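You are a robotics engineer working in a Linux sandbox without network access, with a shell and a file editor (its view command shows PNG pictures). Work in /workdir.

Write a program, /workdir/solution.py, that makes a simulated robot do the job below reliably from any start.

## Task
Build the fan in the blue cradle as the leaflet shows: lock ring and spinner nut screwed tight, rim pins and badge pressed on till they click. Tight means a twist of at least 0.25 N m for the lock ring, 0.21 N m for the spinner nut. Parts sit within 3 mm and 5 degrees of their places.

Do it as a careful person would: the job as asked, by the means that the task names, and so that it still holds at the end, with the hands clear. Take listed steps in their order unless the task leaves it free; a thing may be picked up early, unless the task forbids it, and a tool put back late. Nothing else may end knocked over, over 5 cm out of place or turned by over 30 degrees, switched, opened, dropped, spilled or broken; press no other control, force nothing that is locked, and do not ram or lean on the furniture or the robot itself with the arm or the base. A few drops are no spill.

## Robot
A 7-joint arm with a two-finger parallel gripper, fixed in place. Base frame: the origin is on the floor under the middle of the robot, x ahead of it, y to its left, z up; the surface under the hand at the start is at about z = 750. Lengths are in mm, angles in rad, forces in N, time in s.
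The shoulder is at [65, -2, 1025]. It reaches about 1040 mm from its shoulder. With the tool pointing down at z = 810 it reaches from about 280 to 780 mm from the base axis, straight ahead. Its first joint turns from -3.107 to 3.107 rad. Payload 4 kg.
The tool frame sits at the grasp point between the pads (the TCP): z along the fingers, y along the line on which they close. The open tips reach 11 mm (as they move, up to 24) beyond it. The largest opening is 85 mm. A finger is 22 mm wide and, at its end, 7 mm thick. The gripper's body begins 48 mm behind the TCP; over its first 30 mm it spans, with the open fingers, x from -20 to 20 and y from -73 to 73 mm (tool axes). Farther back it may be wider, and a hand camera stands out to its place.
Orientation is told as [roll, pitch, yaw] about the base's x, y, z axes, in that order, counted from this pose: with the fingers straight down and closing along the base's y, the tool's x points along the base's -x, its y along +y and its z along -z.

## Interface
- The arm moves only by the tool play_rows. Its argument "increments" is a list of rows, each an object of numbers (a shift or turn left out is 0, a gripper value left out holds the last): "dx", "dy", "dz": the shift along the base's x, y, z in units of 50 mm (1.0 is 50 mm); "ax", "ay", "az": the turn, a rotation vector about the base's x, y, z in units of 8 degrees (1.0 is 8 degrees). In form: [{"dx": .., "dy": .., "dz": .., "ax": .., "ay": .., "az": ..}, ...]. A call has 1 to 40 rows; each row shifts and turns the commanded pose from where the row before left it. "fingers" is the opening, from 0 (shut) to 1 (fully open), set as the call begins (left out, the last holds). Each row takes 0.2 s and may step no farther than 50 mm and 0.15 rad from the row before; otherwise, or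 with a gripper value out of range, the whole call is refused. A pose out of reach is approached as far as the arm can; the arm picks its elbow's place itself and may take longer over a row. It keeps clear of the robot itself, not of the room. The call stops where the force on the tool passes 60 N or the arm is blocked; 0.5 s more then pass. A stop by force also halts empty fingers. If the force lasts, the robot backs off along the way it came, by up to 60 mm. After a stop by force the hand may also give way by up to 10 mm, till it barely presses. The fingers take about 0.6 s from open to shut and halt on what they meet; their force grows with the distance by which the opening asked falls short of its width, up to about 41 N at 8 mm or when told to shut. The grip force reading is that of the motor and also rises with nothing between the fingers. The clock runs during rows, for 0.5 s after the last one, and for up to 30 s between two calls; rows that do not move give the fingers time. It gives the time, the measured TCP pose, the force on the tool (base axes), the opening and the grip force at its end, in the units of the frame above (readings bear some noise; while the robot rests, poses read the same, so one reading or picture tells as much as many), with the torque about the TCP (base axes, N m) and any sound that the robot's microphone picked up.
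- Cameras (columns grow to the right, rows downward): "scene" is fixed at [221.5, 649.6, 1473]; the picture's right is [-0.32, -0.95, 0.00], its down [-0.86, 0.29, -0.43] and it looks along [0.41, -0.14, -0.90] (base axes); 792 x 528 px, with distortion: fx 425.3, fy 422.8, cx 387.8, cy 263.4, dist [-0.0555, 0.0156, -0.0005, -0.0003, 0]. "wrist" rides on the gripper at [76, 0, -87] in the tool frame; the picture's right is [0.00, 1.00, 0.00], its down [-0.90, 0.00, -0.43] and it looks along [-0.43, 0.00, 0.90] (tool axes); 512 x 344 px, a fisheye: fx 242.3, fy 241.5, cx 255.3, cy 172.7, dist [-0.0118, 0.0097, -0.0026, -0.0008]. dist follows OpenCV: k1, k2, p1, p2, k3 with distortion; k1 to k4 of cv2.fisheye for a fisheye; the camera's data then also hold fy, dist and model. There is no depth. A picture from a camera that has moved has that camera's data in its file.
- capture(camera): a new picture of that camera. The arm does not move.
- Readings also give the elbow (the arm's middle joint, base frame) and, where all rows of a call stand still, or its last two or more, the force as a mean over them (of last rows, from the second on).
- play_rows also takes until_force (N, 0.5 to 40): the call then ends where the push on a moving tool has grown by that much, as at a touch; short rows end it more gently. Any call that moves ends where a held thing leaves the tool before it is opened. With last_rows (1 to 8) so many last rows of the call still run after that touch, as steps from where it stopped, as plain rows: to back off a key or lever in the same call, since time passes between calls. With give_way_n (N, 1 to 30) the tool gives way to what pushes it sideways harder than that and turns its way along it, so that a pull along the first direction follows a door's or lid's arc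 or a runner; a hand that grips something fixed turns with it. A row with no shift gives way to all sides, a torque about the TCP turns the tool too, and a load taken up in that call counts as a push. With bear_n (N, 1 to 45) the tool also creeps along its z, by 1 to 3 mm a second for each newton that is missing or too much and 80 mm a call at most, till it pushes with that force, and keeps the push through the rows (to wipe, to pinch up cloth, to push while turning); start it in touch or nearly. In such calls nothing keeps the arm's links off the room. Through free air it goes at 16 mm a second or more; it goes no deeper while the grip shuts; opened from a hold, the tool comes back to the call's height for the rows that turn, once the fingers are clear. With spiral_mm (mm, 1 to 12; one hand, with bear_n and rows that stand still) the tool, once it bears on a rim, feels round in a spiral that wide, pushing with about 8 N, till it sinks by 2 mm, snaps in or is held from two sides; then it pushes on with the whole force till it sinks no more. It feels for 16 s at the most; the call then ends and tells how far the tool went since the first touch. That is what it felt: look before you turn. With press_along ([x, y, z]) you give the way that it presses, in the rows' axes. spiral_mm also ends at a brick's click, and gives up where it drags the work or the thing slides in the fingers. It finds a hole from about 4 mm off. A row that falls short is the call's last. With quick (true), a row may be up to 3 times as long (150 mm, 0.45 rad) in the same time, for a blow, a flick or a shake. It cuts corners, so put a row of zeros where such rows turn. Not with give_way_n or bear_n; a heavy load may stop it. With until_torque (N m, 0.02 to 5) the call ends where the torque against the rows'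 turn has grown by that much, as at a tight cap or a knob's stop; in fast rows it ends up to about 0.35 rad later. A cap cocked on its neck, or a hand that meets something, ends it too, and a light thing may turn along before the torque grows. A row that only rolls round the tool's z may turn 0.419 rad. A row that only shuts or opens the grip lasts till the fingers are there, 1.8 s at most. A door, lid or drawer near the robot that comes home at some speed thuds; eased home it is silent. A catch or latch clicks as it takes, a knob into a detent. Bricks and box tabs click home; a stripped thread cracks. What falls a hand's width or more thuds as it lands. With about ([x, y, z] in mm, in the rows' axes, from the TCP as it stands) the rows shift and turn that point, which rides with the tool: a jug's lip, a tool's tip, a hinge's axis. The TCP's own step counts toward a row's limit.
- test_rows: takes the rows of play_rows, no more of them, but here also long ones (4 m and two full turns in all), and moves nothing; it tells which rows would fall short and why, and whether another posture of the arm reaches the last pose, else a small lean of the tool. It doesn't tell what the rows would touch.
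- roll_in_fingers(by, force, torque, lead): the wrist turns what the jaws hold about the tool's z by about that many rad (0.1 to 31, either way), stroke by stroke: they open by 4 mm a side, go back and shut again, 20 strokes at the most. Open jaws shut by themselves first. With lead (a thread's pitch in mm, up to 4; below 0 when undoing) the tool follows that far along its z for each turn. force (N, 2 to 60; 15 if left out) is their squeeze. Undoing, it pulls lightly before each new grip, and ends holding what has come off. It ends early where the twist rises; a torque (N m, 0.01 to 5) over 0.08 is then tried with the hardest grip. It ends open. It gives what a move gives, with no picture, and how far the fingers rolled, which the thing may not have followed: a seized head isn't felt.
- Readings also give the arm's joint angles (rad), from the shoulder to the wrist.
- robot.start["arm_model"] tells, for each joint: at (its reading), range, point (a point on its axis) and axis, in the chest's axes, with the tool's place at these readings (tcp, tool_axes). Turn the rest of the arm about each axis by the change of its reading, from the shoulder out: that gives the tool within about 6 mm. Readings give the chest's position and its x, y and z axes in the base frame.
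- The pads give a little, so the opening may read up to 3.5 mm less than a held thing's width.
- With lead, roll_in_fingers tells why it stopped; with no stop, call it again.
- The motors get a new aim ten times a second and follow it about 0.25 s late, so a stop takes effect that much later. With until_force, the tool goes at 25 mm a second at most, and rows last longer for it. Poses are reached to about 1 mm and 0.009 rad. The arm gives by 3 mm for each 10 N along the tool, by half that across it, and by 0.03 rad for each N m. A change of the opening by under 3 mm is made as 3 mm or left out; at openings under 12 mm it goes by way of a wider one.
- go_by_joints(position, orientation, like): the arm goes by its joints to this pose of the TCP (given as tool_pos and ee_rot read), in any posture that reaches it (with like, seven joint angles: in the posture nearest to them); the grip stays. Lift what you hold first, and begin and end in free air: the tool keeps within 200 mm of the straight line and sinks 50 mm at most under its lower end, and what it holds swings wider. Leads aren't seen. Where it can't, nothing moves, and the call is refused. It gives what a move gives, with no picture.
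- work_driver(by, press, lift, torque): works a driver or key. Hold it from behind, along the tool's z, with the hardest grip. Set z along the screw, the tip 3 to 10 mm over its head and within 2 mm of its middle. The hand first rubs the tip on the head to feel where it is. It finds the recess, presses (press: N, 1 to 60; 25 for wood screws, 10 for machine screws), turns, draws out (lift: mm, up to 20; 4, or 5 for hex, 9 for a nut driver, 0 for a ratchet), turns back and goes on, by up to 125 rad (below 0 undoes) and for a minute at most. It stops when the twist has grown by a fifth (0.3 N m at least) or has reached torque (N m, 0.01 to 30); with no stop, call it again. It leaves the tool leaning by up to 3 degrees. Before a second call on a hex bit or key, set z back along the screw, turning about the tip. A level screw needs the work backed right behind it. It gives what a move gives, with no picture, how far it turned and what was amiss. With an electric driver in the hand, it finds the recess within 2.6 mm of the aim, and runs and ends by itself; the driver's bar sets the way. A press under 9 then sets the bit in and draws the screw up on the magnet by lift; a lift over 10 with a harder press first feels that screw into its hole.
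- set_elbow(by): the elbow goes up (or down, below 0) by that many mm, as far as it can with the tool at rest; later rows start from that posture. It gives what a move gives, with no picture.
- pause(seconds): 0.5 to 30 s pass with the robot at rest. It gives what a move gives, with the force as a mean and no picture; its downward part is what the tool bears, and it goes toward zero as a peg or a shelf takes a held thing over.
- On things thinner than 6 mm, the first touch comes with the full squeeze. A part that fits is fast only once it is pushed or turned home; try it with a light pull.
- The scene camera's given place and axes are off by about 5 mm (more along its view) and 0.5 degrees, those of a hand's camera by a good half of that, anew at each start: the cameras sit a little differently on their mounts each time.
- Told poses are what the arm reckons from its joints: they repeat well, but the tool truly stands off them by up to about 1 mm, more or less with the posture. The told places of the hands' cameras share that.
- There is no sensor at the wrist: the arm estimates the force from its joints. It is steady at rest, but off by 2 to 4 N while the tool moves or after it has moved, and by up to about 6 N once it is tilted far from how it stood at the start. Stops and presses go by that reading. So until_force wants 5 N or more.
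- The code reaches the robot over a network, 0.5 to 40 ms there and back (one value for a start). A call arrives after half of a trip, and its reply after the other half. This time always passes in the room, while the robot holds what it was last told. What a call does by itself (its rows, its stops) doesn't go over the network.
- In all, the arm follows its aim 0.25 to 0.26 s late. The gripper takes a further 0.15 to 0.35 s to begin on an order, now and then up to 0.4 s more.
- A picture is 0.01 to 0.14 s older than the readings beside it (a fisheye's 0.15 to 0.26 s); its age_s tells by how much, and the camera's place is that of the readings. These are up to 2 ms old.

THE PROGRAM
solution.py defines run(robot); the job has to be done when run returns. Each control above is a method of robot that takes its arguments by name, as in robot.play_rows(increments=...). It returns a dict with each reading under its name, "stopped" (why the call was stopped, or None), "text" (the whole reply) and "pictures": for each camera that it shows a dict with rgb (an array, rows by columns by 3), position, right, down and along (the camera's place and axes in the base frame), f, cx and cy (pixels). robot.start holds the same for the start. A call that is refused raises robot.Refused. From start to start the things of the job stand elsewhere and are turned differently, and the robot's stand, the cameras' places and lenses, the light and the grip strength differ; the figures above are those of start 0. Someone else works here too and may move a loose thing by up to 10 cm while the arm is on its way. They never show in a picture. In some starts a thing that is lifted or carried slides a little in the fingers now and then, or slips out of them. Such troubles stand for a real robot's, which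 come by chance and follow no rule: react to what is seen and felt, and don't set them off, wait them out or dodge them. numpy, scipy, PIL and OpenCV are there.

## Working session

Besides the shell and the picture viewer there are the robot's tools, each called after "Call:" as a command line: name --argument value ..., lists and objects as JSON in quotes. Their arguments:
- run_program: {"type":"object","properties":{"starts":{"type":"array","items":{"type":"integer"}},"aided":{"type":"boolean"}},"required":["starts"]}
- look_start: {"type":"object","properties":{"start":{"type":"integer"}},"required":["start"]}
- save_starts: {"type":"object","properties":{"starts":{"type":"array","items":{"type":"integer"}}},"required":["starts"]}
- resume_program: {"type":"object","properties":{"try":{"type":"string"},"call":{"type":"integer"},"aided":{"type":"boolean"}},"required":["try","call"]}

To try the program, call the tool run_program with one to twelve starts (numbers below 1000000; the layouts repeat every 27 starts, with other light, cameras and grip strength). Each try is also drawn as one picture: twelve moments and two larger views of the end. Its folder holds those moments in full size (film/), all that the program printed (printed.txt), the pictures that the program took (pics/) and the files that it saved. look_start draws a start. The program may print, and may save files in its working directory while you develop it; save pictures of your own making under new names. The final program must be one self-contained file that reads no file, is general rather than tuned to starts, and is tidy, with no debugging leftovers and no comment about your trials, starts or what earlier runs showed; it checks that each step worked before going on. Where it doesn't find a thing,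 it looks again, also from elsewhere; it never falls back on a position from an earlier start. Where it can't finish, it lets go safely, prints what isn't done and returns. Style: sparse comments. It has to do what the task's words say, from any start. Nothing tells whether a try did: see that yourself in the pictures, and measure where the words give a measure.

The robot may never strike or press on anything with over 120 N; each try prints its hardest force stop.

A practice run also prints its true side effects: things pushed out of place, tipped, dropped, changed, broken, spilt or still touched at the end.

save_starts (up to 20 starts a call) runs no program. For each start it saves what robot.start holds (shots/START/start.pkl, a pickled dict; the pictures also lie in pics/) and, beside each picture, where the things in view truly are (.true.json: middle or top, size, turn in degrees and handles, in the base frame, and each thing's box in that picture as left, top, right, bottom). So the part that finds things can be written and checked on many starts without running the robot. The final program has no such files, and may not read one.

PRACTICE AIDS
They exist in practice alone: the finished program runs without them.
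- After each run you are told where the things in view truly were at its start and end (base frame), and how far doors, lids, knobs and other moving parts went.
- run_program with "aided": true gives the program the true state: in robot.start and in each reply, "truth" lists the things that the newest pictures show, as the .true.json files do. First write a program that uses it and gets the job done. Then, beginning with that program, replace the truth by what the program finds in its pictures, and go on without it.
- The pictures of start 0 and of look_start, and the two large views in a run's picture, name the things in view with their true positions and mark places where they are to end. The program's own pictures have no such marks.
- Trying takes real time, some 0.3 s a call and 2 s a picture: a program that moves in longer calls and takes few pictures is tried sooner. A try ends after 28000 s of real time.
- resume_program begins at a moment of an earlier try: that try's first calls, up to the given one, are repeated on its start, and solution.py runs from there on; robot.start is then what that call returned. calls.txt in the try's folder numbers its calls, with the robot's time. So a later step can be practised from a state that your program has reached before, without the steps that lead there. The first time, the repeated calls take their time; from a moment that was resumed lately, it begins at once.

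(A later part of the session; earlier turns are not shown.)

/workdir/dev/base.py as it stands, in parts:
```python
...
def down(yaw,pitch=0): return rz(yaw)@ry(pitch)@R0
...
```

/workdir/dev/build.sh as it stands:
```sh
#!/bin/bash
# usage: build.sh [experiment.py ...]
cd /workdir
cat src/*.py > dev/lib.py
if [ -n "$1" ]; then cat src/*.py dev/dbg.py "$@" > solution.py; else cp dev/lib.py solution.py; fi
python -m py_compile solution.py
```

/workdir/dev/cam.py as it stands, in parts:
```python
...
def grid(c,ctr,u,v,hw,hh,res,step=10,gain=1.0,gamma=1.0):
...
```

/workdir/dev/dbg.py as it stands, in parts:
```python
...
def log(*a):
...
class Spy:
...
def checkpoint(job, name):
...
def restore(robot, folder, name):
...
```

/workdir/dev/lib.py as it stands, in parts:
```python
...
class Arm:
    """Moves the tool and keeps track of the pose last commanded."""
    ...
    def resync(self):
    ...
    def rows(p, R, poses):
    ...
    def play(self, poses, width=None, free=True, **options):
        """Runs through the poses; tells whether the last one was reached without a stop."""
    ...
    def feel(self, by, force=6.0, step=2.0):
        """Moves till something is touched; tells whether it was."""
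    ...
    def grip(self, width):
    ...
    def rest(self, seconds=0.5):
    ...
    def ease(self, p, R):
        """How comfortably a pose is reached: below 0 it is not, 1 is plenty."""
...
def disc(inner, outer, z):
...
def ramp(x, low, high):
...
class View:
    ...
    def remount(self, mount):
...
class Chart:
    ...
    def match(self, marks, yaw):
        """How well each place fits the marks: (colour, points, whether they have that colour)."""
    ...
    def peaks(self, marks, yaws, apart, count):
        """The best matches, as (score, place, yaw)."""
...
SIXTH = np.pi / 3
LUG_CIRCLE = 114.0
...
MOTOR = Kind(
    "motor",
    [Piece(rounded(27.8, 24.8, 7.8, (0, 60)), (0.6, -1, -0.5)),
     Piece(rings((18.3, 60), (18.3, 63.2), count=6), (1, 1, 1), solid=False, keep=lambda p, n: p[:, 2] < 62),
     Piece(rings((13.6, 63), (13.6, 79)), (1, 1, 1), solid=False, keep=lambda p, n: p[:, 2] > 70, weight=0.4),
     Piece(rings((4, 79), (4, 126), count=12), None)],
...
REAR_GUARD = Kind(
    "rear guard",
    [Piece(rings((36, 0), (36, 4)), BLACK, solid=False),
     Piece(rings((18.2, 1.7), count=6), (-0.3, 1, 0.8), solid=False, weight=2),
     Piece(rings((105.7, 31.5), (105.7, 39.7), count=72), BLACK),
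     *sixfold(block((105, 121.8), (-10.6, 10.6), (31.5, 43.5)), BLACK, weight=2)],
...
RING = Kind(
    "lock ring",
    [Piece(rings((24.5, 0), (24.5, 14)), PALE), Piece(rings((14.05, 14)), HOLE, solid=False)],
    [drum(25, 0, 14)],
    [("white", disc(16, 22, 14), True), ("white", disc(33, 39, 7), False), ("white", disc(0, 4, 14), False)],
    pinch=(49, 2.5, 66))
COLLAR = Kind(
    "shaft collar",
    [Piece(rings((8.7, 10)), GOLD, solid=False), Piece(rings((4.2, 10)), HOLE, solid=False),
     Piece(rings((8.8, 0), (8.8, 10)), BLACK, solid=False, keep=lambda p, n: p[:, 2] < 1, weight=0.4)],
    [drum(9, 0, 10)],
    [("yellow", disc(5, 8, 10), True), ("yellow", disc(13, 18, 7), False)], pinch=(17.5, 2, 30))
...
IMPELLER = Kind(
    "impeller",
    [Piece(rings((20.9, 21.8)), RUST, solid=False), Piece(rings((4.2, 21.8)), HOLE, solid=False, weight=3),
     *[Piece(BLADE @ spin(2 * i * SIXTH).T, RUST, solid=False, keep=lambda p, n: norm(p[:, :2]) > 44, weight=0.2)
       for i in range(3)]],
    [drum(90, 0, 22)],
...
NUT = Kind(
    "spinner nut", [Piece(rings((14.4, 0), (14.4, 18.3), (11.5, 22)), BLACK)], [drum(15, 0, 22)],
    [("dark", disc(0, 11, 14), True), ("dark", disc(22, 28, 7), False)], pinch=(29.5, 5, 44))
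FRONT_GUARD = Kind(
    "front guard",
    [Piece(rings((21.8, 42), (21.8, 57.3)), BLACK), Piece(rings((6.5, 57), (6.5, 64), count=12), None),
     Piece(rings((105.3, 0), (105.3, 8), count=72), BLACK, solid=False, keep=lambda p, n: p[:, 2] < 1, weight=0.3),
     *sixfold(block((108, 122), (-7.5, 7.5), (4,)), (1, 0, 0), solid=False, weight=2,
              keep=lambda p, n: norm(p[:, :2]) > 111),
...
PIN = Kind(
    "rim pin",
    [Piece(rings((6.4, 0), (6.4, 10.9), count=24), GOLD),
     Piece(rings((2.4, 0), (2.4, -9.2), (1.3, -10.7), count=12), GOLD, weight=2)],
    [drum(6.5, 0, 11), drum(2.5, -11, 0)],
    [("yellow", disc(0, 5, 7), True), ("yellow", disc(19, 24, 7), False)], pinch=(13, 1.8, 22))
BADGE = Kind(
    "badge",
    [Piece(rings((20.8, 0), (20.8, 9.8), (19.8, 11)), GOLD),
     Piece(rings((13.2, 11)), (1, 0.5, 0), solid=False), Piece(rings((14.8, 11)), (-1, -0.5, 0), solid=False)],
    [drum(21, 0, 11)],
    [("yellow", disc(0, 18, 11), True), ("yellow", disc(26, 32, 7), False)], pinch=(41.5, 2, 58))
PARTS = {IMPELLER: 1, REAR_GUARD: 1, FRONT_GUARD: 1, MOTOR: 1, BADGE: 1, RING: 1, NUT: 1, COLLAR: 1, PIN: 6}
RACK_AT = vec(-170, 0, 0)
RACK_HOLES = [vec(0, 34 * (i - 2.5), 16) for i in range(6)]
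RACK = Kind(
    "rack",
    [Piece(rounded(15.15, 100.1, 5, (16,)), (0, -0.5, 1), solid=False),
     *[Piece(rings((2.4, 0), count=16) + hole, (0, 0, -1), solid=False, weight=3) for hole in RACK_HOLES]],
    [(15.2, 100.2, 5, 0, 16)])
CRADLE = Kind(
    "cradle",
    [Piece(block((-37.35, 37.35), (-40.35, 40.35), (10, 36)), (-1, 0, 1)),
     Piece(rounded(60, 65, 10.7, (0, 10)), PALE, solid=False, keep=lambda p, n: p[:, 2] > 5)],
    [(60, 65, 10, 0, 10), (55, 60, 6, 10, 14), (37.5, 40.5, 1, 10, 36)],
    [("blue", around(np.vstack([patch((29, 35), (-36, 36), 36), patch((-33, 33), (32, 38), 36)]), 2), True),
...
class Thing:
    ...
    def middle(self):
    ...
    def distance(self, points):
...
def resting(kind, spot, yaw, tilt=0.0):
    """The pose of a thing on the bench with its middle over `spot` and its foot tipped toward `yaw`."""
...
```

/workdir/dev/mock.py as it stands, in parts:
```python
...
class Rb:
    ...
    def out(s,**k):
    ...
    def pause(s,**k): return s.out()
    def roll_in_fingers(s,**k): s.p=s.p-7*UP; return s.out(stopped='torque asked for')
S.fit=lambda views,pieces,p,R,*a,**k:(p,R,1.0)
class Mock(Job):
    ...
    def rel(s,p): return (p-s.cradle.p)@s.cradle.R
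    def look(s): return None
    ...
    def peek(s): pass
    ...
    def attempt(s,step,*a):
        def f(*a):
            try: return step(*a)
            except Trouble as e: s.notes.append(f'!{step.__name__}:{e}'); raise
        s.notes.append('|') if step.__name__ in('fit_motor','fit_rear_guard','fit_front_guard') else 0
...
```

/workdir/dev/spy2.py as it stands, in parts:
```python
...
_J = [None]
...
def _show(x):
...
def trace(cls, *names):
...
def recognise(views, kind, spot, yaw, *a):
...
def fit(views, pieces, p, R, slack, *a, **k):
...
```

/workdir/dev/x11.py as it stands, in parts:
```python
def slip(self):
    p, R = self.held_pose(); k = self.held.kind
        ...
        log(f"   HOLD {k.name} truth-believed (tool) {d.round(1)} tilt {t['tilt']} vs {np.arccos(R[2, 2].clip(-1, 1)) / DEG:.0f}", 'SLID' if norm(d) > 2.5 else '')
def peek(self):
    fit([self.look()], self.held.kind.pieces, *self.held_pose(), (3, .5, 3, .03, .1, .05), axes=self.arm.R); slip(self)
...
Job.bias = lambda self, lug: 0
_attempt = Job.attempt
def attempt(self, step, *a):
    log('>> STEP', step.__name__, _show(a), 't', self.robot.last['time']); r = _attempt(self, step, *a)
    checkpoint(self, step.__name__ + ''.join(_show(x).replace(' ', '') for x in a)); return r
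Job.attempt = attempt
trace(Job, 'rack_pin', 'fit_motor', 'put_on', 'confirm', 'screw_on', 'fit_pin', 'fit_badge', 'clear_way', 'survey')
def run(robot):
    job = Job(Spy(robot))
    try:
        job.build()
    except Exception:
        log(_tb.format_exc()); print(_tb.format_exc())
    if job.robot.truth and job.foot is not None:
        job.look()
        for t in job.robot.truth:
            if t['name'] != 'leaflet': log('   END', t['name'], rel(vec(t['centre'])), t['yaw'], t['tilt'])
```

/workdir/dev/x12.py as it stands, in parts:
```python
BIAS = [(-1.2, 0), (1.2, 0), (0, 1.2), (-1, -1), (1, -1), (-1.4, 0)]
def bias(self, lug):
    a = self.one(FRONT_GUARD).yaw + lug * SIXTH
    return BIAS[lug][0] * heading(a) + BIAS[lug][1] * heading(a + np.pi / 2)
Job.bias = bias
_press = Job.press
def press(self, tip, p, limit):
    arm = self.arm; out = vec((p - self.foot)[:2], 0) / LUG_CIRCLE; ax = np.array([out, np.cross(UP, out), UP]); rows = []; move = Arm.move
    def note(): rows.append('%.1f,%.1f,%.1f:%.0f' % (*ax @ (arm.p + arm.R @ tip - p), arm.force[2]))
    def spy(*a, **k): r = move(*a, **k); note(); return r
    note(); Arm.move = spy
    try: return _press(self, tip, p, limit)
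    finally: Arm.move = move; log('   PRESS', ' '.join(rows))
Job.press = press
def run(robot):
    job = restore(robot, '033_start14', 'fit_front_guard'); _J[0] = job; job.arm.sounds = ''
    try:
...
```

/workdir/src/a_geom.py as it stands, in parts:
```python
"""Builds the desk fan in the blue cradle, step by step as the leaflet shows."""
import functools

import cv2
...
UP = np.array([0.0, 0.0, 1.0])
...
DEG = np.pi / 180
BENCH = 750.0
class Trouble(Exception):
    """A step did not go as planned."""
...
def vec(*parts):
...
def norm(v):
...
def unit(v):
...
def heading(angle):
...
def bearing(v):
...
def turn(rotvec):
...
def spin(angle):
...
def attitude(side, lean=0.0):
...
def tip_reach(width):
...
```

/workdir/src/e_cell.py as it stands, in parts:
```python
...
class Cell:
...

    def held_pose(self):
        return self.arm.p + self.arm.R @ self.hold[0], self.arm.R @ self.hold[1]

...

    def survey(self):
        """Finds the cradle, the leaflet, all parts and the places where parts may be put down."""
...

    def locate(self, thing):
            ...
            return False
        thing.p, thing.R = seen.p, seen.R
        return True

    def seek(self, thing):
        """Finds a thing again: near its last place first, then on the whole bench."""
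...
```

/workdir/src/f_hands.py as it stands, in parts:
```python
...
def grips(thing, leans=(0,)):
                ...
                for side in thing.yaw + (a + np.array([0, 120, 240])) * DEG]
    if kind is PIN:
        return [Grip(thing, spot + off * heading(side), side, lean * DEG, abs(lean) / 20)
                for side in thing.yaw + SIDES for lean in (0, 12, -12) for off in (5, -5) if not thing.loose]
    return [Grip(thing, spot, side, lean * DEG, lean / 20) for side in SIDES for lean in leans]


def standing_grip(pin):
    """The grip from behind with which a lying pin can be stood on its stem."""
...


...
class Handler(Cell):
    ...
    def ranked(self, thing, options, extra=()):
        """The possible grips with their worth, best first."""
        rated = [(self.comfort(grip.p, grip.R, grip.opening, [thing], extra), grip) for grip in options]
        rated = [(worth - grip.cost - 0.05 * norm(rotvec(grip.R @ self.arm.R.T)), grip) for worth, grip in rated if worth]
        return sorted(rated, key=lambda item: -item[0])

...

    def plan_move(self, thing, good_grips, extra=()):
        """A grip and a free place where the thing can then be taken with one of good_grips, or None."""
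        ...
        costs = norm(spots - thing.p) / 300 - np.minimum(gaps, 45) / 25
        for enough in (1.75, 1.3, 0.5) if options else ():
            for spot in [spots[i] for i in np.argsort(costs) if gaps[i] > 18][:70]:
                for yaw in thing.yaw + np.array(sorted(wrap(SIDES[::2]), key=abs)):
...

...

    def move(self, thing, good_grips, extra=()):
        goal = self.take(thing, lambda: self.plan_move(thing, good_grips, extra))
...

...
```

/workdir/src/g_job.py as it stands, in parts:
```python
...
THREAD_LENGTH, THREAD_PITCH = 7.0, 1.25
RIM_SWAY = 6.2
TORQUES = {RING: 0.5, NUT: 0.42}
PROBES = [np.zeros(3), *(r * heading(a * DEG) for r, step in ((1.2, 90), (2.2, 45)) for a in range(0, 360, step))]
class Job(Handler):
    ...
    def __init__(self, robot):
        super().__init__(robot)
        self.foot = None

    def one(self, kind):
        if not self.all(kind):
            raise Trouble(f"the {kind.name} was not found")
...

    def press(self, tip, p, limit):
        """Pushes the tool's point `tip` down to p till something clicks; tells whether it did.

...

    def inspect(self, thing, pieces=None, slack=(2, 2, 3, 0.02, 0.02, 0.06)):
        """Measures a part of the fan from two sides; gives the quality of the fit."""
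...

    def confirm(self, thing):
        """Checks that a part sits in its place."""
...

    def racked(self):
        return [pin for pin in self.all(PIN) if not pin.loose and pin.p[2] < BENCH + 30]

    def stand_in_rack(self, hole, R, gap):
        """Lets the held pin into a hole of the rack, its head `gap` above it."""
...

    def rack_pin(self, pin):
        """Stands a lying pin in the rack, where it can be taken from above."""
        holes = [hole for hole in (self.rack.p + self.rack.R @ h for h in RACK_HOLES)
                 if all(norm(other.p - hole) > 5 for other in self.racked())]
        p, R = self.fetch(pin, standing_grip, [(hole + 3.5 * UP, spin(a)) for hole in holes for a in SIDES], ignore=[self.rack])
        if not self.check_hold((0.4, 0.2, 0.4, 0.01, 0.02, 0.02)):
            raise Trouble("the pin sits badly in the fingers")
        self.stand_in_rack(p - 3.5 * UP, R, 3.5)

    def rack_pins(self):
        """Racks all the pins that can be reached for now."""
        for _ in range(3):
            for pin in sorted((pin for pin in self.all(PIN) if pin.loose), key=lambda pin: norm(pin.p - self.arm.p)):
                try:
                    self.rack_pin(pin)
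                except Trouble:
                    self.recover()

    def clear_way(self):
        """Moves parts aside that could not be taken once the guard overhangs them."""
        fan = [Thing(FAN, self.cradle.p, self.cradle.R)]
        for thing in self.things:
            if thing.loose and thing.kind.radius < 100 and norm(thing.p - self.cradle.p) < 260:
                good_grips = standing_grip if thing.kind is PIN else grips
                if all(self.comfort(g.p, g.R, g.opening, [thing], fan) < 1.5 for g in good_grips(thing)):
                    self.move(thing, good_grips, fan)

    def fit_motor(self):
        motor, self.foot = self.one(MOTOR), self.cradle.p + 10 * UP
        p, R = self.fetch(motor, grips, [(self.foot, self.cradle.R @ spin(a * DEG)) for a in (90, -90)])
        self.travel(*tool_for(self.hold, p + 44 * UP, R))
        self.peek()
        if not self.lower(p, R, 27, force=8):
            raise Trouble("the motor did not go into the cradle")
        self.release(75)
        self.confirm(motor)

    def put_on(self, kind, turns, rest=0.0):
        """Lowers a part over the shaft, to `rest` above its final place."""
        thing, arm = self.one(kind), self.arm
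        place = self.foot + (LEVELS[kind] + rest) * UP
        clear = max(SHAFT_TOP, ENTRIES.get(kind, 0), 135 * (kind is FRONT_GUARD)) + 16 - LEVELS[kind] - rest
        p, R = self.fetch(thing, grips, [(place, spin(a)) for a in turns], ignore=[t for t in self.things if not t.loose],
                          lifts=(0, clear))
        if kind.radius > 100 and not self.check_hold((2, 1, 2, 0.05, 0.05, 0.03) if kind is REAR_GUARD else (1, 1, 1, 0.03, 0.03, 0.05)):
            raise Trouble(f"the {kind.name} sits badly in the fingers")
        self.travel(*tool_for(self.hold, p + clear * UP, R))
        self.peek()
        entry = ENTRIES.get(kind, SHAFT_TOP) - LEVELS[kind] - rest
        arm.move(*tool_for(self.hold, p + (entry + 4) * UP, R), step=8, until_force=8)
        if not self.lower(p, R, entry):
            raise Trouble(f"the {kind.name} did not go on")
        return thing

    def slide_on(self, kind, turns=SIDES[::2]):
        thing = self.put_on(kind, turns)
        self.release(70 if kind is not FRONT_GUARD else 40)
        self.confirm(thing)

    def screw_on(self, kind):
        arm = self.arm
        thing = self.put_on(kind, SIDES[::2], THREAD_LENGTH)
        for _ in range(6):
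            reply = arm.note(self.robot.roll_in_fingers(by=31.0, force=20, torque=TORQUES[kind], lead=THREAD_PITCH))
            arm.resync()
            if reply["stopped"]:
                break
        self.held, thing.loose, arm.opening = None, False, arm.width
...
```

```bash
cd /workdir && grep -n "fingers rolled" dev/x*.py | head -3; grep -n "def ramp" -A3 src/*.py; cp -r src src_w4 && python - <<'E'
def sub(f,a,b):
    s=open(f).read(); assert s.count(a)==1,(f,a,s.count(a)); open(f,'w').write(s.replace(a,b))
def between(f,a,b,new):
    s=open(f).read(); i=s.index(a); j=s.index(b,i) if b else len(s); open(f,'w').write(s[:i]+new+s[j:])
C,H,J='src/e_cell.py','src/f_hands.py','src/g_job.py'
between(C,'    def survey(self):','    def seek(self',"""    def missing(self):
        return {kind: count - len(self.all(kind)) for kind, count in PARTS.items() if len(self.all(kind)) < count}

    def add_found(self, chart):
        for kind, count in self.missing().items():
            self.things += self.search(chart, kind, count)

    def find_missing(self):
        for shift in (-70, 70, 0):
            if self.missing():
                self.add_found(self.chart(self.overviews(shift)))

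    def survey(self):
        \"\"\"Finds the cradle, the leaflet, all parts and the places where parts may be put down.\"\"\"
        self.things = []
        self.cradle = self.find_cradle()
        views = self.overviews()
        self.find_leaflet(views)
        for _, spot, yaw in self.chart(views).peaks(CRADLE.marks, self.cradle.yaw + np.arange(-6, 7) * DEG, 60, 1):
            self.cradle = Thing(CRADLE, spot, spin(yaw))
        views += self.calibrate(views[1])
        for view in views:
            view.remount(self.mount)
        self.find_leaflet(views[:3])
        chart = self.chart(views)
        self.add_found(chart)
        self.find_missing()
        bare = chart.match([("bench", disc(0, 30, 0), True)], 0)[::10, ::10].ravel() > 0.75
        spots = chart.grid[::10, ::10].reshape(-1, 3)
        for thing in self.things:
            bare |= thing.loose & (norm(spots - thing.p) < thing.kind.radius + 15)
        local = (spots - self.cradle.p) @ self.cradle.R
        self.spots = spots[bare & (local[:, 0] > RACK_AT[0] - 15) & (np.abs(local[:, 1]) < 470)]

    def locate(self, thing):
        \"\"\"Measures a thing from where the hand stands; tells whether it was still there.\"\"\"
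        if not thing.loose:
            pieces = PIN.pieces[:1] if thing.kind is PIN else thing.kind.pieces
            p, _, quality = fit([self.look()], pieces, thing.p, thing.R, (0.7, 0.7, 0.3, 0, 0, 0), (3, 2, 2))
            thing.loose = quality < 0.3
            thing.p = thing.p if thing.loose else p
            return not thing.loose
        propped = self.room(thing.middle[None], [thing]) < 17
        quality, seen = recognise([self.look()], thing.kind, thing.middle, thing.yaw, propped)
        others = [other for other in self.all(thing.kind) if other is not thing]
        if quality < 0.5 or any(norm(other.middle - seen.middle) < 9 for other in others):
            return False
        thing.p, thing.R = seen.p, seen.R
        return True

""")
sub(C,'''                thing.p, thing.R = seen.p, seen.R
                return
        raise Trouble(f"the {thing.kind.name} is not to be found")''','''                thing.p, thing.R, thing.loose = seen.p, seen.R, True
                return
        self.things.remove(thing)
        raise Trouble(f"the {thing.kind.name} is not to be found")''')
sub(C,'''    def held_pose(self):''','''    def fixed(self):
        return [thing for thing in self.things if not thing.loose]

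    def held_pose(self):''')
sub(H,'''        rated = [(self.comfort(grip.p, grip.R, grip.opening, [thing], extra), grip) for grip in options]
''','''        ignore = [thing] if thing.loose or thing.kind is PIN else self.fixed()
        rated = [(self.comfort(grip.p, grip.R, grip.opening, ignore, extra), grip) for grip in options]
''')
between(H,'    def plan_move(','        for enough in',"""    def free_spots(self, thing, extra=()):
        \"\"\"Places on the bench with room for a thing, near and roomy ones first.\"\"\"
        reach = norm((self.spots - self.arm.shoulder)[:, :2])
        spots = self.spots[(reach > 300) & (reach < 660)]
        others = [other for other in (*self.things, *extra) if other is not thing]
        gaps = np.min([other.distance(spots + h * UP) for other in others for h in (5, 35)], 0) - thing.kind.radius
        costs = norm(spots - thing.p) / 300 - np.minimum(gaps, 45) / 25
        return [spots[i] for i in np.argsort(costs) if gaps[i] > 18][:70]

    def plan_move(self, thing, good_grips, extra=()):
        \"\"\"A grip and a free place where the thing can then be taken with one of good_grips, or None.\"\"\"
        kind, options = thing.kind, self.ranked(thing, rough_grips(thing))[:8]
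        tilt = min(thing.tilt, np.pi - STANDING_LEAN + 5 * DEG)
""")
sub(H,'for spot in [spots[i] for i in np.argsort(costs) if gaps[i] > 18][:70]:','for spot in self.free_spots(thing, extra):')
between(H,'    def move(self, thing','',"""    def lay_down(self):
        \"\"\"Puts what the hand holds back where it lay, or on a free place.\"\"\"
        thing = self.held
        goals = [resting(thing.kind, spot, yaw) for spot in self.free_spots(thing) for yaw in SIDES[::3]]
        for goal in [(thing.p, thing.R)] * thing.loose + goals:
            if self.comfort(*tool_for(self.hold, *goal), self.grasp.opening, [thing]):
                return self.put_down(*goal)
        raise Trouble(f"there is no place for the {thing.kind.name}")

    def move(self, thing, good_grips, extra=()):
        goal = self.take(thing, lambda: self.plan_move(thing, good_grips, extra))
        if goal:
            self.put_down(*goal)
        return goal is not None

    def fetch(self, thing, good_grips, goals, **options):
        \"\"\"Takes a thing so that it can go to one of the goals, moving it first if need be.\"\"\"
        for _ in range(4):
            goal = self.take(thing, lambda: self.plan(thing, good_grips(thing), goals, **options))
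            if goal:
                return goal
            if not thing.loose or good_grips is racked_grips or not self.move(thing, good_grips):
                break
        raise Trouble(f"the {thing.kind.name} cannot be reached")

    def check_hold(self, slack, least=0.0):
        \"\"\"Measures how the held thing sits in the fingers, heeding shifts over `least`; tells whether it was seen.\"\"\"
        arm, kind, (p, R) = self.arm, self.held.kind, self.held_pose()
        view, pivot = self.look(), arm.p + (tip_reach(kind.width) - 5) * arm.R[:, 2]
        droops = [turn(a * DEG * unit(np.cross(UP, p - pivot))) for a in ((0, 2, 4, 6) if kind is REAR_GUARD else (0,))]
        q, Q, quality = max((fit([view], kind.pieces, pivot + droop @ (p - pivot), droop @ R, slack, (8, 6, 4, 3, 2, 2),
                                 arm.R, pivot) for droop in droops), key=lambda found: found[2])
        if quality > 0.45 and norm(q - p) > least:
            self.hold = (q - arm.p) @ arm.R, arm.R.T @ Q
        return quality > 0.45
""")
sub(H,'''    if kind is PIN:
        return [Grip(thing, spot + off * heading(side), side, lean * DEG, abs(lean) / 20)
                for side in thing.yaw + SIDES for lean in (0, 12, -12) for off in (5, -5) if not thing.loose]
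''','')
sub(H,'''def standing_grip(pin):''','''def racked_grips(pin):
    """Grips on a pin in the rack, off centre so that the fingers will clear the guard."""
    return [Grip(pin, pin.p + UP * PIN.level + off * heading(side), side, lean * DEG, abs(lean) / 20)
            for side in pin.yaw + SIDES for lean in (0, 12, -12) for off in (5, -5) if not pin.loose]


def standing_grip(pin):''')
sub(J,'''        self.foot = None

    def one(self, kind):
''','''        self.foot, self.lugs = None, list(range(6))

    def one(self, kind):
        if not self.all(kind):
            self.find_missing()
''')
between(J,'    def press(self','    def inspect(',"""    def outward(self, p):
        \"\"\"From the fan's axis toward p, 1 long at the lugs.\"\"\"
        return vec((p - self.foot)[:2], 0) / LUG_CIRCLE

    def press(self, tip, p, limit, idle):
        \"\"\"Pushes the tool's point `tip` down to p till something clicks; tells whether it did.

        A push on the rim tips the fan in its cradle, so the hand swings along to keep the push straight.
        \"\"\"
        arm, R, tipped = self.arm, self.arm.aim_R, 0.0
        aim = arm.aim_p + R @ tip
        for _ in range(60):
            high, push = (arm.p + arm.R @ tip - p)[2], arm.force[2] - idle
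            if arm.clicked() or push > limit or high < -14 or push > 16 and high > 3:
                break
            tipped = max(tipped, ramp(high, 6.5, 0.5) * (push > 2), ramp(push, 9, 13))
            aim, sway = aim - UP * (1.0 if push > 19 else 1.6), self.outward(p) * RIM_SWAY * tipped
            tilt = turn(np.cross(UP, sway) / 95)
            if not arm.move(aim + sway - tilt @ R @ tip, tilt @ R, free=False):
                break
        return arm.clicked()

    def press_home(self, top, side):
        \"\"\"Presses a part that stands in its place with the shut fingertips; `top` is where its top is to end.\"\"\"
        arm, tip, top = self.arm, tip_reach(0) * UP, top + 4 * self.outward(top)
        R = max((attitude(side + a) for a in (0, np.pi)), key=lambda R: min(arm.ease(top - R @ tip, R), 0.2))
        arm.grip(0)
        self.travel(top + 20 * UP - R @ tip, R)
        arm.move(top + 8 * UP - R @ tip, step=6)
        clicked = self.press(tip, top, 50, arm.force[2])
        arm.move(top + 3 * UP - R @ tip, R, step=5, free=False)
        arm.shift(25 * UP, step=14)
        return clicked

""")
between(J,'    def confirm(','    def racked(',"""    def sits(self, thing):
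        \"\"\"Whether a part is seen in its place on the fan.\"\"\"
        thing.loose = False
        quality = self.inspect(thing)
        off = thing.p - self.foot - LEVELS.get(thing.kind, 0) * UP
        if quality < 0.2 or norm(off[:2]) > 4 or abs(off[2]) > 2.5 or thing.tilt > 4 * DEG:
            return False
        if thing.kind is not REAR_GUARD:
            self.foot = vec((self.foot + 0.6 * off)[:2], self.foot[2])
        return True

    def confirm(self, thing):
        if not self.sits(thing) and not self.sits(thing):
            raise Trouble(f"the {thing.kind.name} does not sit in its place")

""")
between(J,'    def stand_in_rack(','    def clear_way(',"""    def rack_pin(self, pin):
        \"\"\"Stands a lying pin in the rack, where it can be taken from above.\"\"\"
        rack, gap = self.rack, 3.5
        holes = [hole for hole in (rack.p + rack.R @ h for h in RACK_HOLES)
                 if all(norm(other.p - hole) > 5 for other in self.racked())]
        p, R = self.fetch(pin, standing_grip, [(hole + gap * UP, spin(a)) for hole in holes for a in SIDES], ignore=[rack])
        if not self.check_hold((0.4, 0.2, 0.4, 0.01, 0.02, 0.02)):
            raise Trouble("the pin sits badly in the fingers")
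        self.travel(*tool_for(self.hold, p + 24 * UP, R))
        seen, _, quality = fit([self.look()], RACK.pieces, rack.p, rack.R, (1, 1, 1, 0, 0, 0), (3, 2, 2))
        if not self.lower(p + (seen - rack.p) * (quality > 0.5), R, 11 - gap, 2.5, 5):
            raise Trouble("the pin did not go into the rack")
        self.release()
        pin.p, pin.R, pin.loose = p - gap * UP, rack.R, False
        if not self.locate(pin):
            self.seek(pin)
            raise Trouble("the pin did not stay in the rack")

    def rack_pins(self):
        \"\"\"Racks all the pins that can be reached for now.\"\"\"
        for _ in range(3):
            for pin in sorted((pin for pin in self.all(PIN) if pin.loose), key=lambda pin: norm(pin.p - self.arm.p)):
                self.attempt(self.rack_pin, pin)

""")
between(J,'    def fit_motor(','',"""    def fit_motor(self):
        motor, self.foot = self.one(MOTOR), self.cradle.p + 10 * UP
        p, R = self.fetch(motor, grips, [(self.foot, self.cradle.R @ spin(a * DEG)) for a in (90, -90)])
        self.travel(*tool_for(self.hold, p + 44 * UP, R))
        self.check_hold(SLIDE, 2.0)
        if not self.lower(p, R, 27, force=8):
            raise Trouble("the motor did not go into the cradle")
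        self.release(75)
        self.confirm(motor)

    def put_on(self, kind, turns, rest=0.0):
        \"\"\"Lowers a part over the shaft, to `rest` above its final place.\"\"\"
        thing, arm = self.one(kind), self.arm
        place = self.foot + (LEVELS[kind] + rest) * UP
        clear = max(SHAFT_TOP, ENTRIES.get(kind, 0), 135 * (kind is FRONT_GUARD)) + 16 - LEVELS[kind] - rest
        p, R = self.fetch(thing, grips, [(place, spin(a)) for a in turns], ignore=self.fixed(), lifts=(0, clear))
        self.travel(*tool_for(self.hold, p + clear * UP, R))
        if kind not in SAGS:
            self.check_hold(SLIDE, 2.0)
        elif not self.check_hold(SAGS[kind]):
            raise Trouble(f"the {kind.name} sits badly in the fingers")
        entry = ENTRIES.get(kind, SHAFT_TOP) - LEVELS[kind] - rest
        arm.move(*tool_for(self.hold, p + clear * UP, R), step=8)
        arm.move(*tool_for(self.hold, p + (entry + 4) * UP, R), step=8, until_force=8)
        if not self.lower(p, R, entry):
            raise Trouble(f"the {kind.name} did not go on")
        return thing

    def slide_on(self, kind, turns=SIDES[::2], rest=0.0):
        thing = self.put_on(kind, turns, rest)
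        self.release(40 if kind in (FRONT_GUARD, BADGE) else 70)
        self.confirm(thing)

    def roll(self, by, **options):
        reply = self.arm.note(self.robot.roll_in_fingers(by=by, force=20, lead=np.sign(by) * THREAD_PITCH, **options))
        self.arm.resync()
        return abs(reply["fingers rolled"]), reply["stopped"]

    def screw_on(self, kind):
        thing, arm = self.put_on(kind, SIDES[::2], THREAD_LENGTH), self.arm
        rolled, tight = 0.0, False
        for _ in range(10):
            more, stopped = self.roll(31.0, torque=TORQUES[kind])
            rolled += more
            tight = "torque asked for" in str(stopped) and rolled / (2 * np.pi) * THREAD_PITCH > 0.7 * THREAD_LENGTH
            if tight:
                break
            if stopped:
                # A stop before the seat means that it is cocked: back it off and start again.
                rolled = max(0.0, rolled - self.roll(-min(rolled + 1, 12.0))[0])
        arm.grip(self.grasp.opening)
        self.held, thing.loose = None, False
        arm.shift((70 if kind is RING else 40) * UP, step=14)
        thing.p, thing.R = self.foot + (LEVELS[kind] + THREAD_LENGTH * (not tight)) * UP, np.eye(3)
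        if not tight:
            raise Trouble(f"the {kind.name} did not get tight")
        self.confirm(thing)

    def fit_rear_guard(self):
        self.slide_on(REAR_GUARD, self.one(MOTOR).yaw + np.arange(6) * SIXTH)

    def fit_front_guard(self):
        rear = self.one(REAR_GUARD)
        if self.one(FRONT_GUARD).loose:
            self.inspect(rear, REAR_GUARD.pieces[2:], (1, 1, 1, 0.01, 0.01, 0.06))
        self.slide_on(FRONT_GUARD, rear.yaw + np.arange(6) * SIXTH)

    def next_pin(self):
        \"\"\"The racked pin that is easiest to take.\"\"\"
        if not self.racked():
            self.find_missing()
            self.rack_pins()
        if not self.racked():
            raise Trouble("no pin is at hand")
        return max(self.racked(), key=lambda pin: max((worth for worth, _ in self.ranked(pin, racked_grips(pin))), default=-9))

    def insert_pin(self, lug, hole):
        \"\"\"Brings a pin into a lug and pushes as hard as the fingers can hold it.\"\"\"
        arm, guard, pin = self.arm, self.one(FRONT_GUARD), self.next_pin()
        _, R = self.fetch(pin, racked_grips, [(hole, spin(guard.yaw + a)) for a in SIDES])
        self.travel(*tool_for(self.hold, hole + 28 * UP, R))
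        seen, _, quality = fit([self.look()], FRONT_GUARD.pieces[3 + lug::6], guard.p, guard.R, (2, 2, 0.4, 0, 0, 0), (6, 4, 3, 2, 2))
        hole = hole + (seen - guard.p) * (quality > 0.4) + self.bias(lug)
        arm.move(*tool_for(self.hold, hole + 13 * UP, R), step=8)
        idle = arm.force[2]
        # Circling lets the stem find the tab's hole and draw it over the lug's.
        arm.play([tool_for(self.hold, hole + max(5.5, 11 - i) * UP + 0.9 * heading(i * SIXTH) * (3 < i < 16), R) for i in range(17)], free=False)
        clicked = self.press(self.hold[0], hole, GRIPPED_PUSH, idle)
        if not clicked and self.held_pose()[0][2] > hole[2] + 1:
            arm.move(*tool_for(self.hold, hole + 14 * UP, R), step=5, free=False)
            raise Trouble("a pin missed its hole")
        arm.move(*tool_for(self.hold, hole + (3 - 4.5 * clicked) * UP, R), step=5, free=False)
        self.release()
        pin.p, pin.R = hole + 5 * UP * (not clicked), guard.R
        return pin

    def fit_pin(self):
        guard, self.arm.sounds = self.one(FRONT_GUARD), ""
        lug = self.lugs.pop(0)
        self.lugs.append(lug)
        hole = guard.p + guard.R @ vec(LUG_CIRCLE * heading(lug * SIXTH)[:2], 4)
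        pin = next((pin for pin in self.all(PIN) if norm(pin.p - hole) < 10), None) or self.insert_pin(lug, hole)
        if not self.arm.clicked() and not self.press_home(vec(pin.p[:2], hole[2] + 11), guard.yaw + lug * SIXTH):
            if not self.locate(pin):
                self.seek(pin)
            raise Trouble("a pin did not click")
        pin.p[2] = hole[2]
        self.lugs.remove(lug)

    def fit_badge(self):
        self.arm.sounds = ""
        if self.one(BADGE).loose or not self.sits(self.one(BADGE)):
            self.slide_on(BADGE, rest=1.0)
        if not self.arm.clicked() and not self.press_home(self.foot + (LEVELS[BADGE] + 11) * UP, bearing(self.arm.R[:, 0])):
            raise Trouble("the badge did not click")

    def recover(self):
        \"\"\"Frees the hand, lays down what it holds and looks for what it has lost.\"\"\"
        arm, thing = self.arm, self.held
        arm.rest()
        arm.resync()
        if thing and not self.holding():
            self.release(0)
        for _ in range(8):
            if self.clearance(arm.p, arm.R) < 10:
                arm.feel(20 * UP, 12, 4)
        with contextlib.suppress(Trouble):
            if self.held:
                self.lay_down()
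        if self.held:
            arm.feel((BENCH - arm.p[2]) * UP, 6, 5)
            self.release()
        with contextlib.suppress(Trouble):
            if thing:
                self.seek(thing)

    def attempt(self, step, *details):
        \"\"\"Runs a step; if it fails, clears up and tells why.\"\"\"
        try:
            step(*details)
        except (Trouble, self.robot.Refused) as trouble:
            self.recover()
            return str(trouble)
        return None

    def build(self):
        steps = [("finding the parts", self.survey), ("racking the pins", self.rack_pins), ("motor", self.fit_motor),
                 ("racking the last pins", self.rack_pins), ("clearing the cradle's surroundings", self.clear_way),
                 ("rear guard", self.fit_rear_guard), ("lock ring", self.screw_on, RING),
                 ("shaft collar", self.slide_on, COLLAR), ("impeller", self.slide_on, IMPELLER),
                 ("spinner nut", self.screw_on, NUT), ("front guard", self.fit_front_guard),
                 *((f"rim pin {n + 1}", self.fit_pin) for n in range(6)), ("badge", self.fit_badge)]
        failures = 0
        while steps and failures < 5:
            trouble = self.attempt(*steps[0][1:])
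            steps, failures = (steps, failures + 1) if trouble else (steps[1:], 0)
        self.arm.feel(HOVER * UP, 10, 10)
        print(f"Stopped: {trouble}. Not done: {', '.join(step[0] for step in steps)}." if steps else "The fan is built.")


def run(robot):
    Job(robot).build()
""")
sub(J,'RIM_SWAY = 6.2\n','''RIM_SWAY, GRIPPED_PUSH = 5.8, 28.0
SLIDE = (3, 0.3, 3, 0.005, 0.01, 0.005)
SAGS = {REAR_GUARD: (2, 1, 2, 0.05, 0.05, 0.03), FRONT_GUARD: (1, 1, 1, 0.03, 0.03, 0.05)}
''')
sub('src/a_geom.py','import functools\n','import contextlib\nimport functools\n')
# dev
s=open('dev/spy2.py').read()
i=s.index('def peek(self)')
s=s[:i]+'''_check = Job.check_hold
def check_hold(self, *a):
    p = self.held_pose()[0]; r = _check(self, *a)
    log(f'   check_hold {self.held.kind.name} -> {r} changed {norm(self.held_pose()[0] - p):.1f}', 'ADOPTED' if len(a) > 1 and norm(self.held_pose()[0] - p) > .1 else ''); slip(self); return r
Job.check_hold = check_hold
Job.bias = lambda self, lug: (slip(self), 0)[1]
_press = Job.press
def press(self, tip, p, limit, idle):
    arm = self.arm; out = self.outward(p); out = unit(out) if norm(out) > .5 else vec(1, 0, 0); ax = np.array([out, np.cross(UP, out), UP]); rows = []; move = Arm.move
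    def note(): rows.append('%.1f,%.1f,%.1f:%.0f,%.0f,%.0f' % (*ax @ (arm.p + arm.R @ tip - p), *ax @ arm.force))
    def spy(*a, **k): r = move(*a, **k); note(); return r
    note(); Arm.move = spy
    try: return _press(self, tip, p, limit, idle)
    finally: Arm.move = move; log(f'   PRESS idle {idle:.0f}', ' '.join(rows))
Job.press = press
'''
open('dev/spy2.py','w').write(s)
open('dev/x11.py','w').write('''_attempt = Job.attempt
def attempt(self, step, *a):
    if step.__name__ == 'rack_pin': return _attempt(self, step, *a)
    name = step.__name__ + ''.join(_show(x).replace(' ', '') for x in a) + (str(7 - len(self.lugs)) if step.__name__ == 'fit_pin' else '')
    log('>> STEP', name, 't', self.robot.last['time']); r = _attempt(self, step, *a)
    if not r: checkpoint(self, name)
    return r
Job.attempt = attempt
trace(Job, 'rack_pin', 'fit_motor', 'put_on', 'confirm', 'sits', 'screw_on', 'fit_pin', 'fit_badge', 'clear_way', 'survey', 'lay_down', 'one')
def finish(job):
    if job.robot.truth and job.foot is not None:
        job.look()
        for t in job.robot.truth:
            if t['name'] != 'leaflet': log('   END', t['name'], rel(vec(t['centre'])), t['yaw'], t['tilt'])
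def run(robot):
    job = Job(Spy(robot))
    try:
        job.build()
    except Exception:
        log(_tb.format_exc()); print(_tb.format_exc())
    finish(job)
''')
open('dev/x12.py','w').write('''BIAS = [(-1.2, 0), (1.2, 0), (0, 1.2), (-1, -1), (1, -1), (-1.4, 0)]
def bias(self, lug):
    global GRIPPED_PUSH
    GRIPPED_PUSH = 8 if lug in (2, 4) else 28
    a = self.one(FRONT_GUARD).yaw + lug * SIXTH; slip(self)
    return BIAS[lug][0] * heading(a) + BIAS[lug][1] * heading(a + np.pi / 2)
Job.bias = bias
def run(robot):
    job = restore(robot, '033_start14', 'fit_front_guard'); _J[0] = job; job.arm.sounds = ''; job.lugs = list(range(6))
    try:
        for _ in range(9):
            if job.lugs: job.attempt(job.fit_pin)
        job.attempt(job.fit_badge)
    except Exception: log(_tb.format_exc())
    finish(job)
''')
sub('dev/mock.py',"s.out(stopped='torque asked for')","s.out(**{'stopped':'torque asked for','fingers rolled':37})")
sub('dev/mock.py',"            except Trouble as e: s.notes.append(f'!{step.__name__}:{e}'); raise","            except Trouble as e: step.__name__!='rack_pin' and s.notes.append(f'!{step.__name__}:{e}'); raise")
E
dev/build.sh dev/spy2.py dev/x11.py dev/x12.py && OMP_NUM_THREADS=1 python dev/mock.py 0 3
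```

```text
dev/x2.py:8:        if r['fingers rolled'] < 10: break
src/c_view.py:44:def ramp(x, low, high):
src/c_view.py-45-    return np.clip((x - low) / (high - low), 0, 1)
src/c_view.py-46-
src/c_view.py-47-
0 Traceback (most recent call last):
  File "<stdin>", line 388, in <module>
ValueError: substring not found
Traceback (most recent call last):
  File "/workdir/dev/mock.py", line 66, in <module>
    job=Mock(s); t0=time.time(); print(s,end=' '); job.build()
                                                   ~~~~~~~~~^^
  File "/workdir/dev/lib.py", line 1442, in build
    trouble = self.attempt(*steps[0][1:])
  File "/workdir/dev/mock.py", line 62, in attempt
    return super().attempt(f,*a)
           ~~~~~~~~~~~~~~~^^^^^^
  File "/workdir/dev/lib.py", line 1427, in attempt
    step(*details)
    ~~~~^^^^^^^^^^
  File "/workdir/dev/mock.py", line 59, in f
    try: return step(*a)
                ~~~~^^^^
  File "/workdir/dev/lib.py", line 1330, in screw_on
    more, stopped = self.roll(31.0, torque=TORQUES[kind])
                    ~~~~~~~~~^^^^^^^^^^^^^^^^^^^^^^^^^^^^
  File "/workdir/dev/lib.py", line 1324, in roll
    return abs(reply["fingers rolled"]), reply["stopped"]
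               ~~~~~^^^^^^^^^^^^^^^^^^
KeyError: 'fingers rolled'
```

```bash
cd /workdir && tail -3 dev/spy2.py | cut -c1-100; head -3 dev/x11.py | cut -c1-100; python - <<'E'
def sub(f,a,b):
    s=open(f).read(); assert s.count(a)==1,(f,a,s.count(a)); open(f,'w').write(s.replace(a,b))
old=open('dev/x11.py').read(); s=open('dev/spy2.py').read()
if 'def slip' not in s: s+=old[old.index('def slip'):old.index('def peek')]
s+='''_check = Job.check_hold
def check_hold(self, *a):
    p = self.held_pose()[0]; r = _check(self, *a)
    log(f'   check_hold {self.held.kind.name} -> {r} changed {norm(self.held_pose()[0] - p):.1f}', 'ADOPTED' if len(a) > 1 and norm(self.held_pose()[0] - p) > .1 else ''); slip(self); return r
Job.check_hold = check_hold
Job.bias = lambda self, lug: (slip(self), 0)[1]
_press = Job.press
def press(self, tip, p, limit, idle):
    arm = self.arm; out = self.outward(p); out = unit(out) if norm(out) > .5 else vec(1, 0, 0); ax = np.array([out, np.cross(UP, out), UP]); rows = []; move = Arm.move
    def note(): rows.append('%.1f,%.1f,%.1f:%.0f,%.0f,%.0f' % (*ax @ (arm.p + arm.R @ tip - p), *ax @ arm.force))
    def spy(*a, **k): r = move(*a, **k); note(); return r
    note(); Arm.move = spy
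    try: return _press(self, tip, p, limit, idle)
    finally: Arm.move = move; log(f'   PRESS idle {idle:.0f}', ' '.join(rows))
Job.press = press
'''
open('dev/spy2.py','w').write(s)
open('dev/x11.py','w').write('''_attempt = Job.attempt
def attempt(self, step, *a):
    if step.__name__ == 'rack_pin': return _attempt(self, step, *a)
    name = step.__name__ + ''.join(_show(x).replace(' ', '') for x in a) + (str(7 - len(self.lugs)) if step.__name__ == 'fit_pin' else '')
    log('>> STEP', name, 't', self.robot.last['time']); r = _attempt(self, step, *a)
    if not r: checkpoint(self, name)
    return r
Job.attempt = attempt
trace(Job, 'rack_pin', 'fit_motor', 'put_on', 'confirm', 'sits', 'screw_on', 'fit_pin', 'fit_badge', 'clear_way', 'survey', 'lay_down')
def finish(job):
    if job.robot.truth and job.foot is not None:
        job.look()
        for t in job.robot.truth:
            if t['name'] != 'leaflet': log('   END', t['name'], rel(vec(t['centre'])), t['yaw'], t['tilt'])
def run(robot):
    job = Job(Spy(robot))
    try:
        job.build()
    except Exception:
        log(_tb.format_exc()); print(_tb.format_exc())
    finish(job)
''')
open('dev/x12.py','w').write('''BIAS = [(-1.2, 0), (1.2, 0), (0, 1.2), (-1, -1), (1, -1), (-1.4, 0)]
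def bias(self, lug):
    global GRIPPED_PUSH
    GRIPPED_PUSH = 8 if lug in (2, 4) else 28
    a = self.one(FRONT_GUARD).yaw + lug * SIXTH; slip(self)
    return BIAS[lug][0] * heading(a) + BIAS[lug][1] * heading(a + np.pi / 2)
Job.bias = bias
def run(robot):
    job = restore(robot, '033_start14', 'fit_front_guard'); _J[0] = job; job.arm.sounds = ''; job.lugs = list(range(6))
    try:
        for _ in range(9):
            if job.lugs: job.attempt(job.fit_pin)
        job.attempt(job.fit_badge)
    except Exception: log(_tb.format_exc())
    finish(job)
''')
sub('dev/mock.py',"s.out(stopped='torque asked for')","s.out(**{'stopped':'torque asked for','fingers rolled':37})")
sub('dev/mock.py',"            except Trouble as e: s.notes.append(f'!{step.__name__}:{e}'); raise","            except Trouble as e: step.__name__!='rack_pin' and s.notes.append(f'!{step.__name__}:{e}'); raise")
E
dev/build.sh dev/spy2.py dev/x11.py dev/x12.py && OMP_NUM_THREADS=1 python dev/mock.py 0 3
```

```text
def truth_near(job, p, r=30):
    for t in job.robot.truth or []:
        if norm(vec(t['centre']) - p) < r: log('   TRUTH', t['name'], rel(vec(t['centre'])), t['yaw'
def slip(self):
    p, R = self.held_pose(); k = self.held.kind
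    c = p + R @ vec((-6.3, 4.6) if k is IMPELLER else (0, 0), 0 if k is PIN else k.height / 2)
0 The fan is built.
      m:pin*6 | m:collar m:nut | m:ring m:impeller | 20 s
3 The fan is built.
      m:pin*5 |*2 m:impeller | m:badge 16 s
```

Call:
resume_program --try "033_start14" --call 450 --aided true

```text
start 14: the program ran to its end; ended at 1456 s after 371 calls; force stops 0; side effects: none; picture: runs/036_start14/film.png
truly, at the start (base frame, mm): fan motor middle [617.0, -374.0, 813.0], turned -163.0 degrees; dished rear guard middle [363.0, 330.0, 772.0], turned -150.0 degrees; shaft collar middle [416.0, -146.0, 755.0], turned 25.0 degrees; small impeller middle [713.0, 228.0, 761.0], turned -70.0 degrees; small front guard middle [372.0, -339.0, 782.0], turned 164.0 degrees; lock ring middle [589.0, 14.0, 757.0], turned 85.0 degrees; spinner nut middle [688.0, -468.0, 761.0], turned 126.0 degrees; centre badge middle [577.0, 452.0, 755.0], turned -130.0 degrees; rim pin middle [559.0, 148.0, 756.0], turned 138.0 degrees; rim pin middle [420.0, 139.0, 756.0], turned -175.0 degrees; rim pin middle [491.0, -154.0, 756.0], turned 102.0 degrees; rim pin middle [408.0, 63.0, 756.0], turned -106.0 degrees; rim pin middle [656.0, 16.0, 756.0], turned 179.0 degrees; rim pin middle [593.0, 97.0, 756.0], turned 14.0 degrees; leaflet middle [790.0, -163.0, 883.0], turned -92.0 degrees
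truly, at the end (base frame, mm): fan motor middle [471.0, -10.0, 823.0], turned 90.0 degrees; dished rear guard middle [470.0, -10.0, 842.0], turned 150.0 degrees; small impeller middle [466.0, -16.0, 861.0], turned -91.0 degrees; small front guard middle [470.0, -10.0, 892.0], turned -150.0 degrees; lock ring middle [471.0, -10.0, 831.0], turned 41.0 degrees; spinner nut middle [471.0, -10.0, 883.0], turned 111.0 degrees; centre badge middle [470.0, -10.0, 924.0], turned 21.0 degrees; rim pin middle [569.0, -67.0, 864.0], turned -174.0 degrees; rim pin middle [372.0, 48.0, 864.0], turned -66.0 degrees; rim pin middle [371.0, -67.0, 871.0], turned -179.0 degrees; rim pin middle [570.0, 47.0, 864.0], turned -106.0 degrees; rim pin middle [470.0, -124.0, 864.0], turned -130.0 degrees; rim pin middle [471.0, 104.0, 864.0], turned 45.0 degrees; leaflet middle [790.0, -163.0, 883.0], turned -92.0 degrees
```

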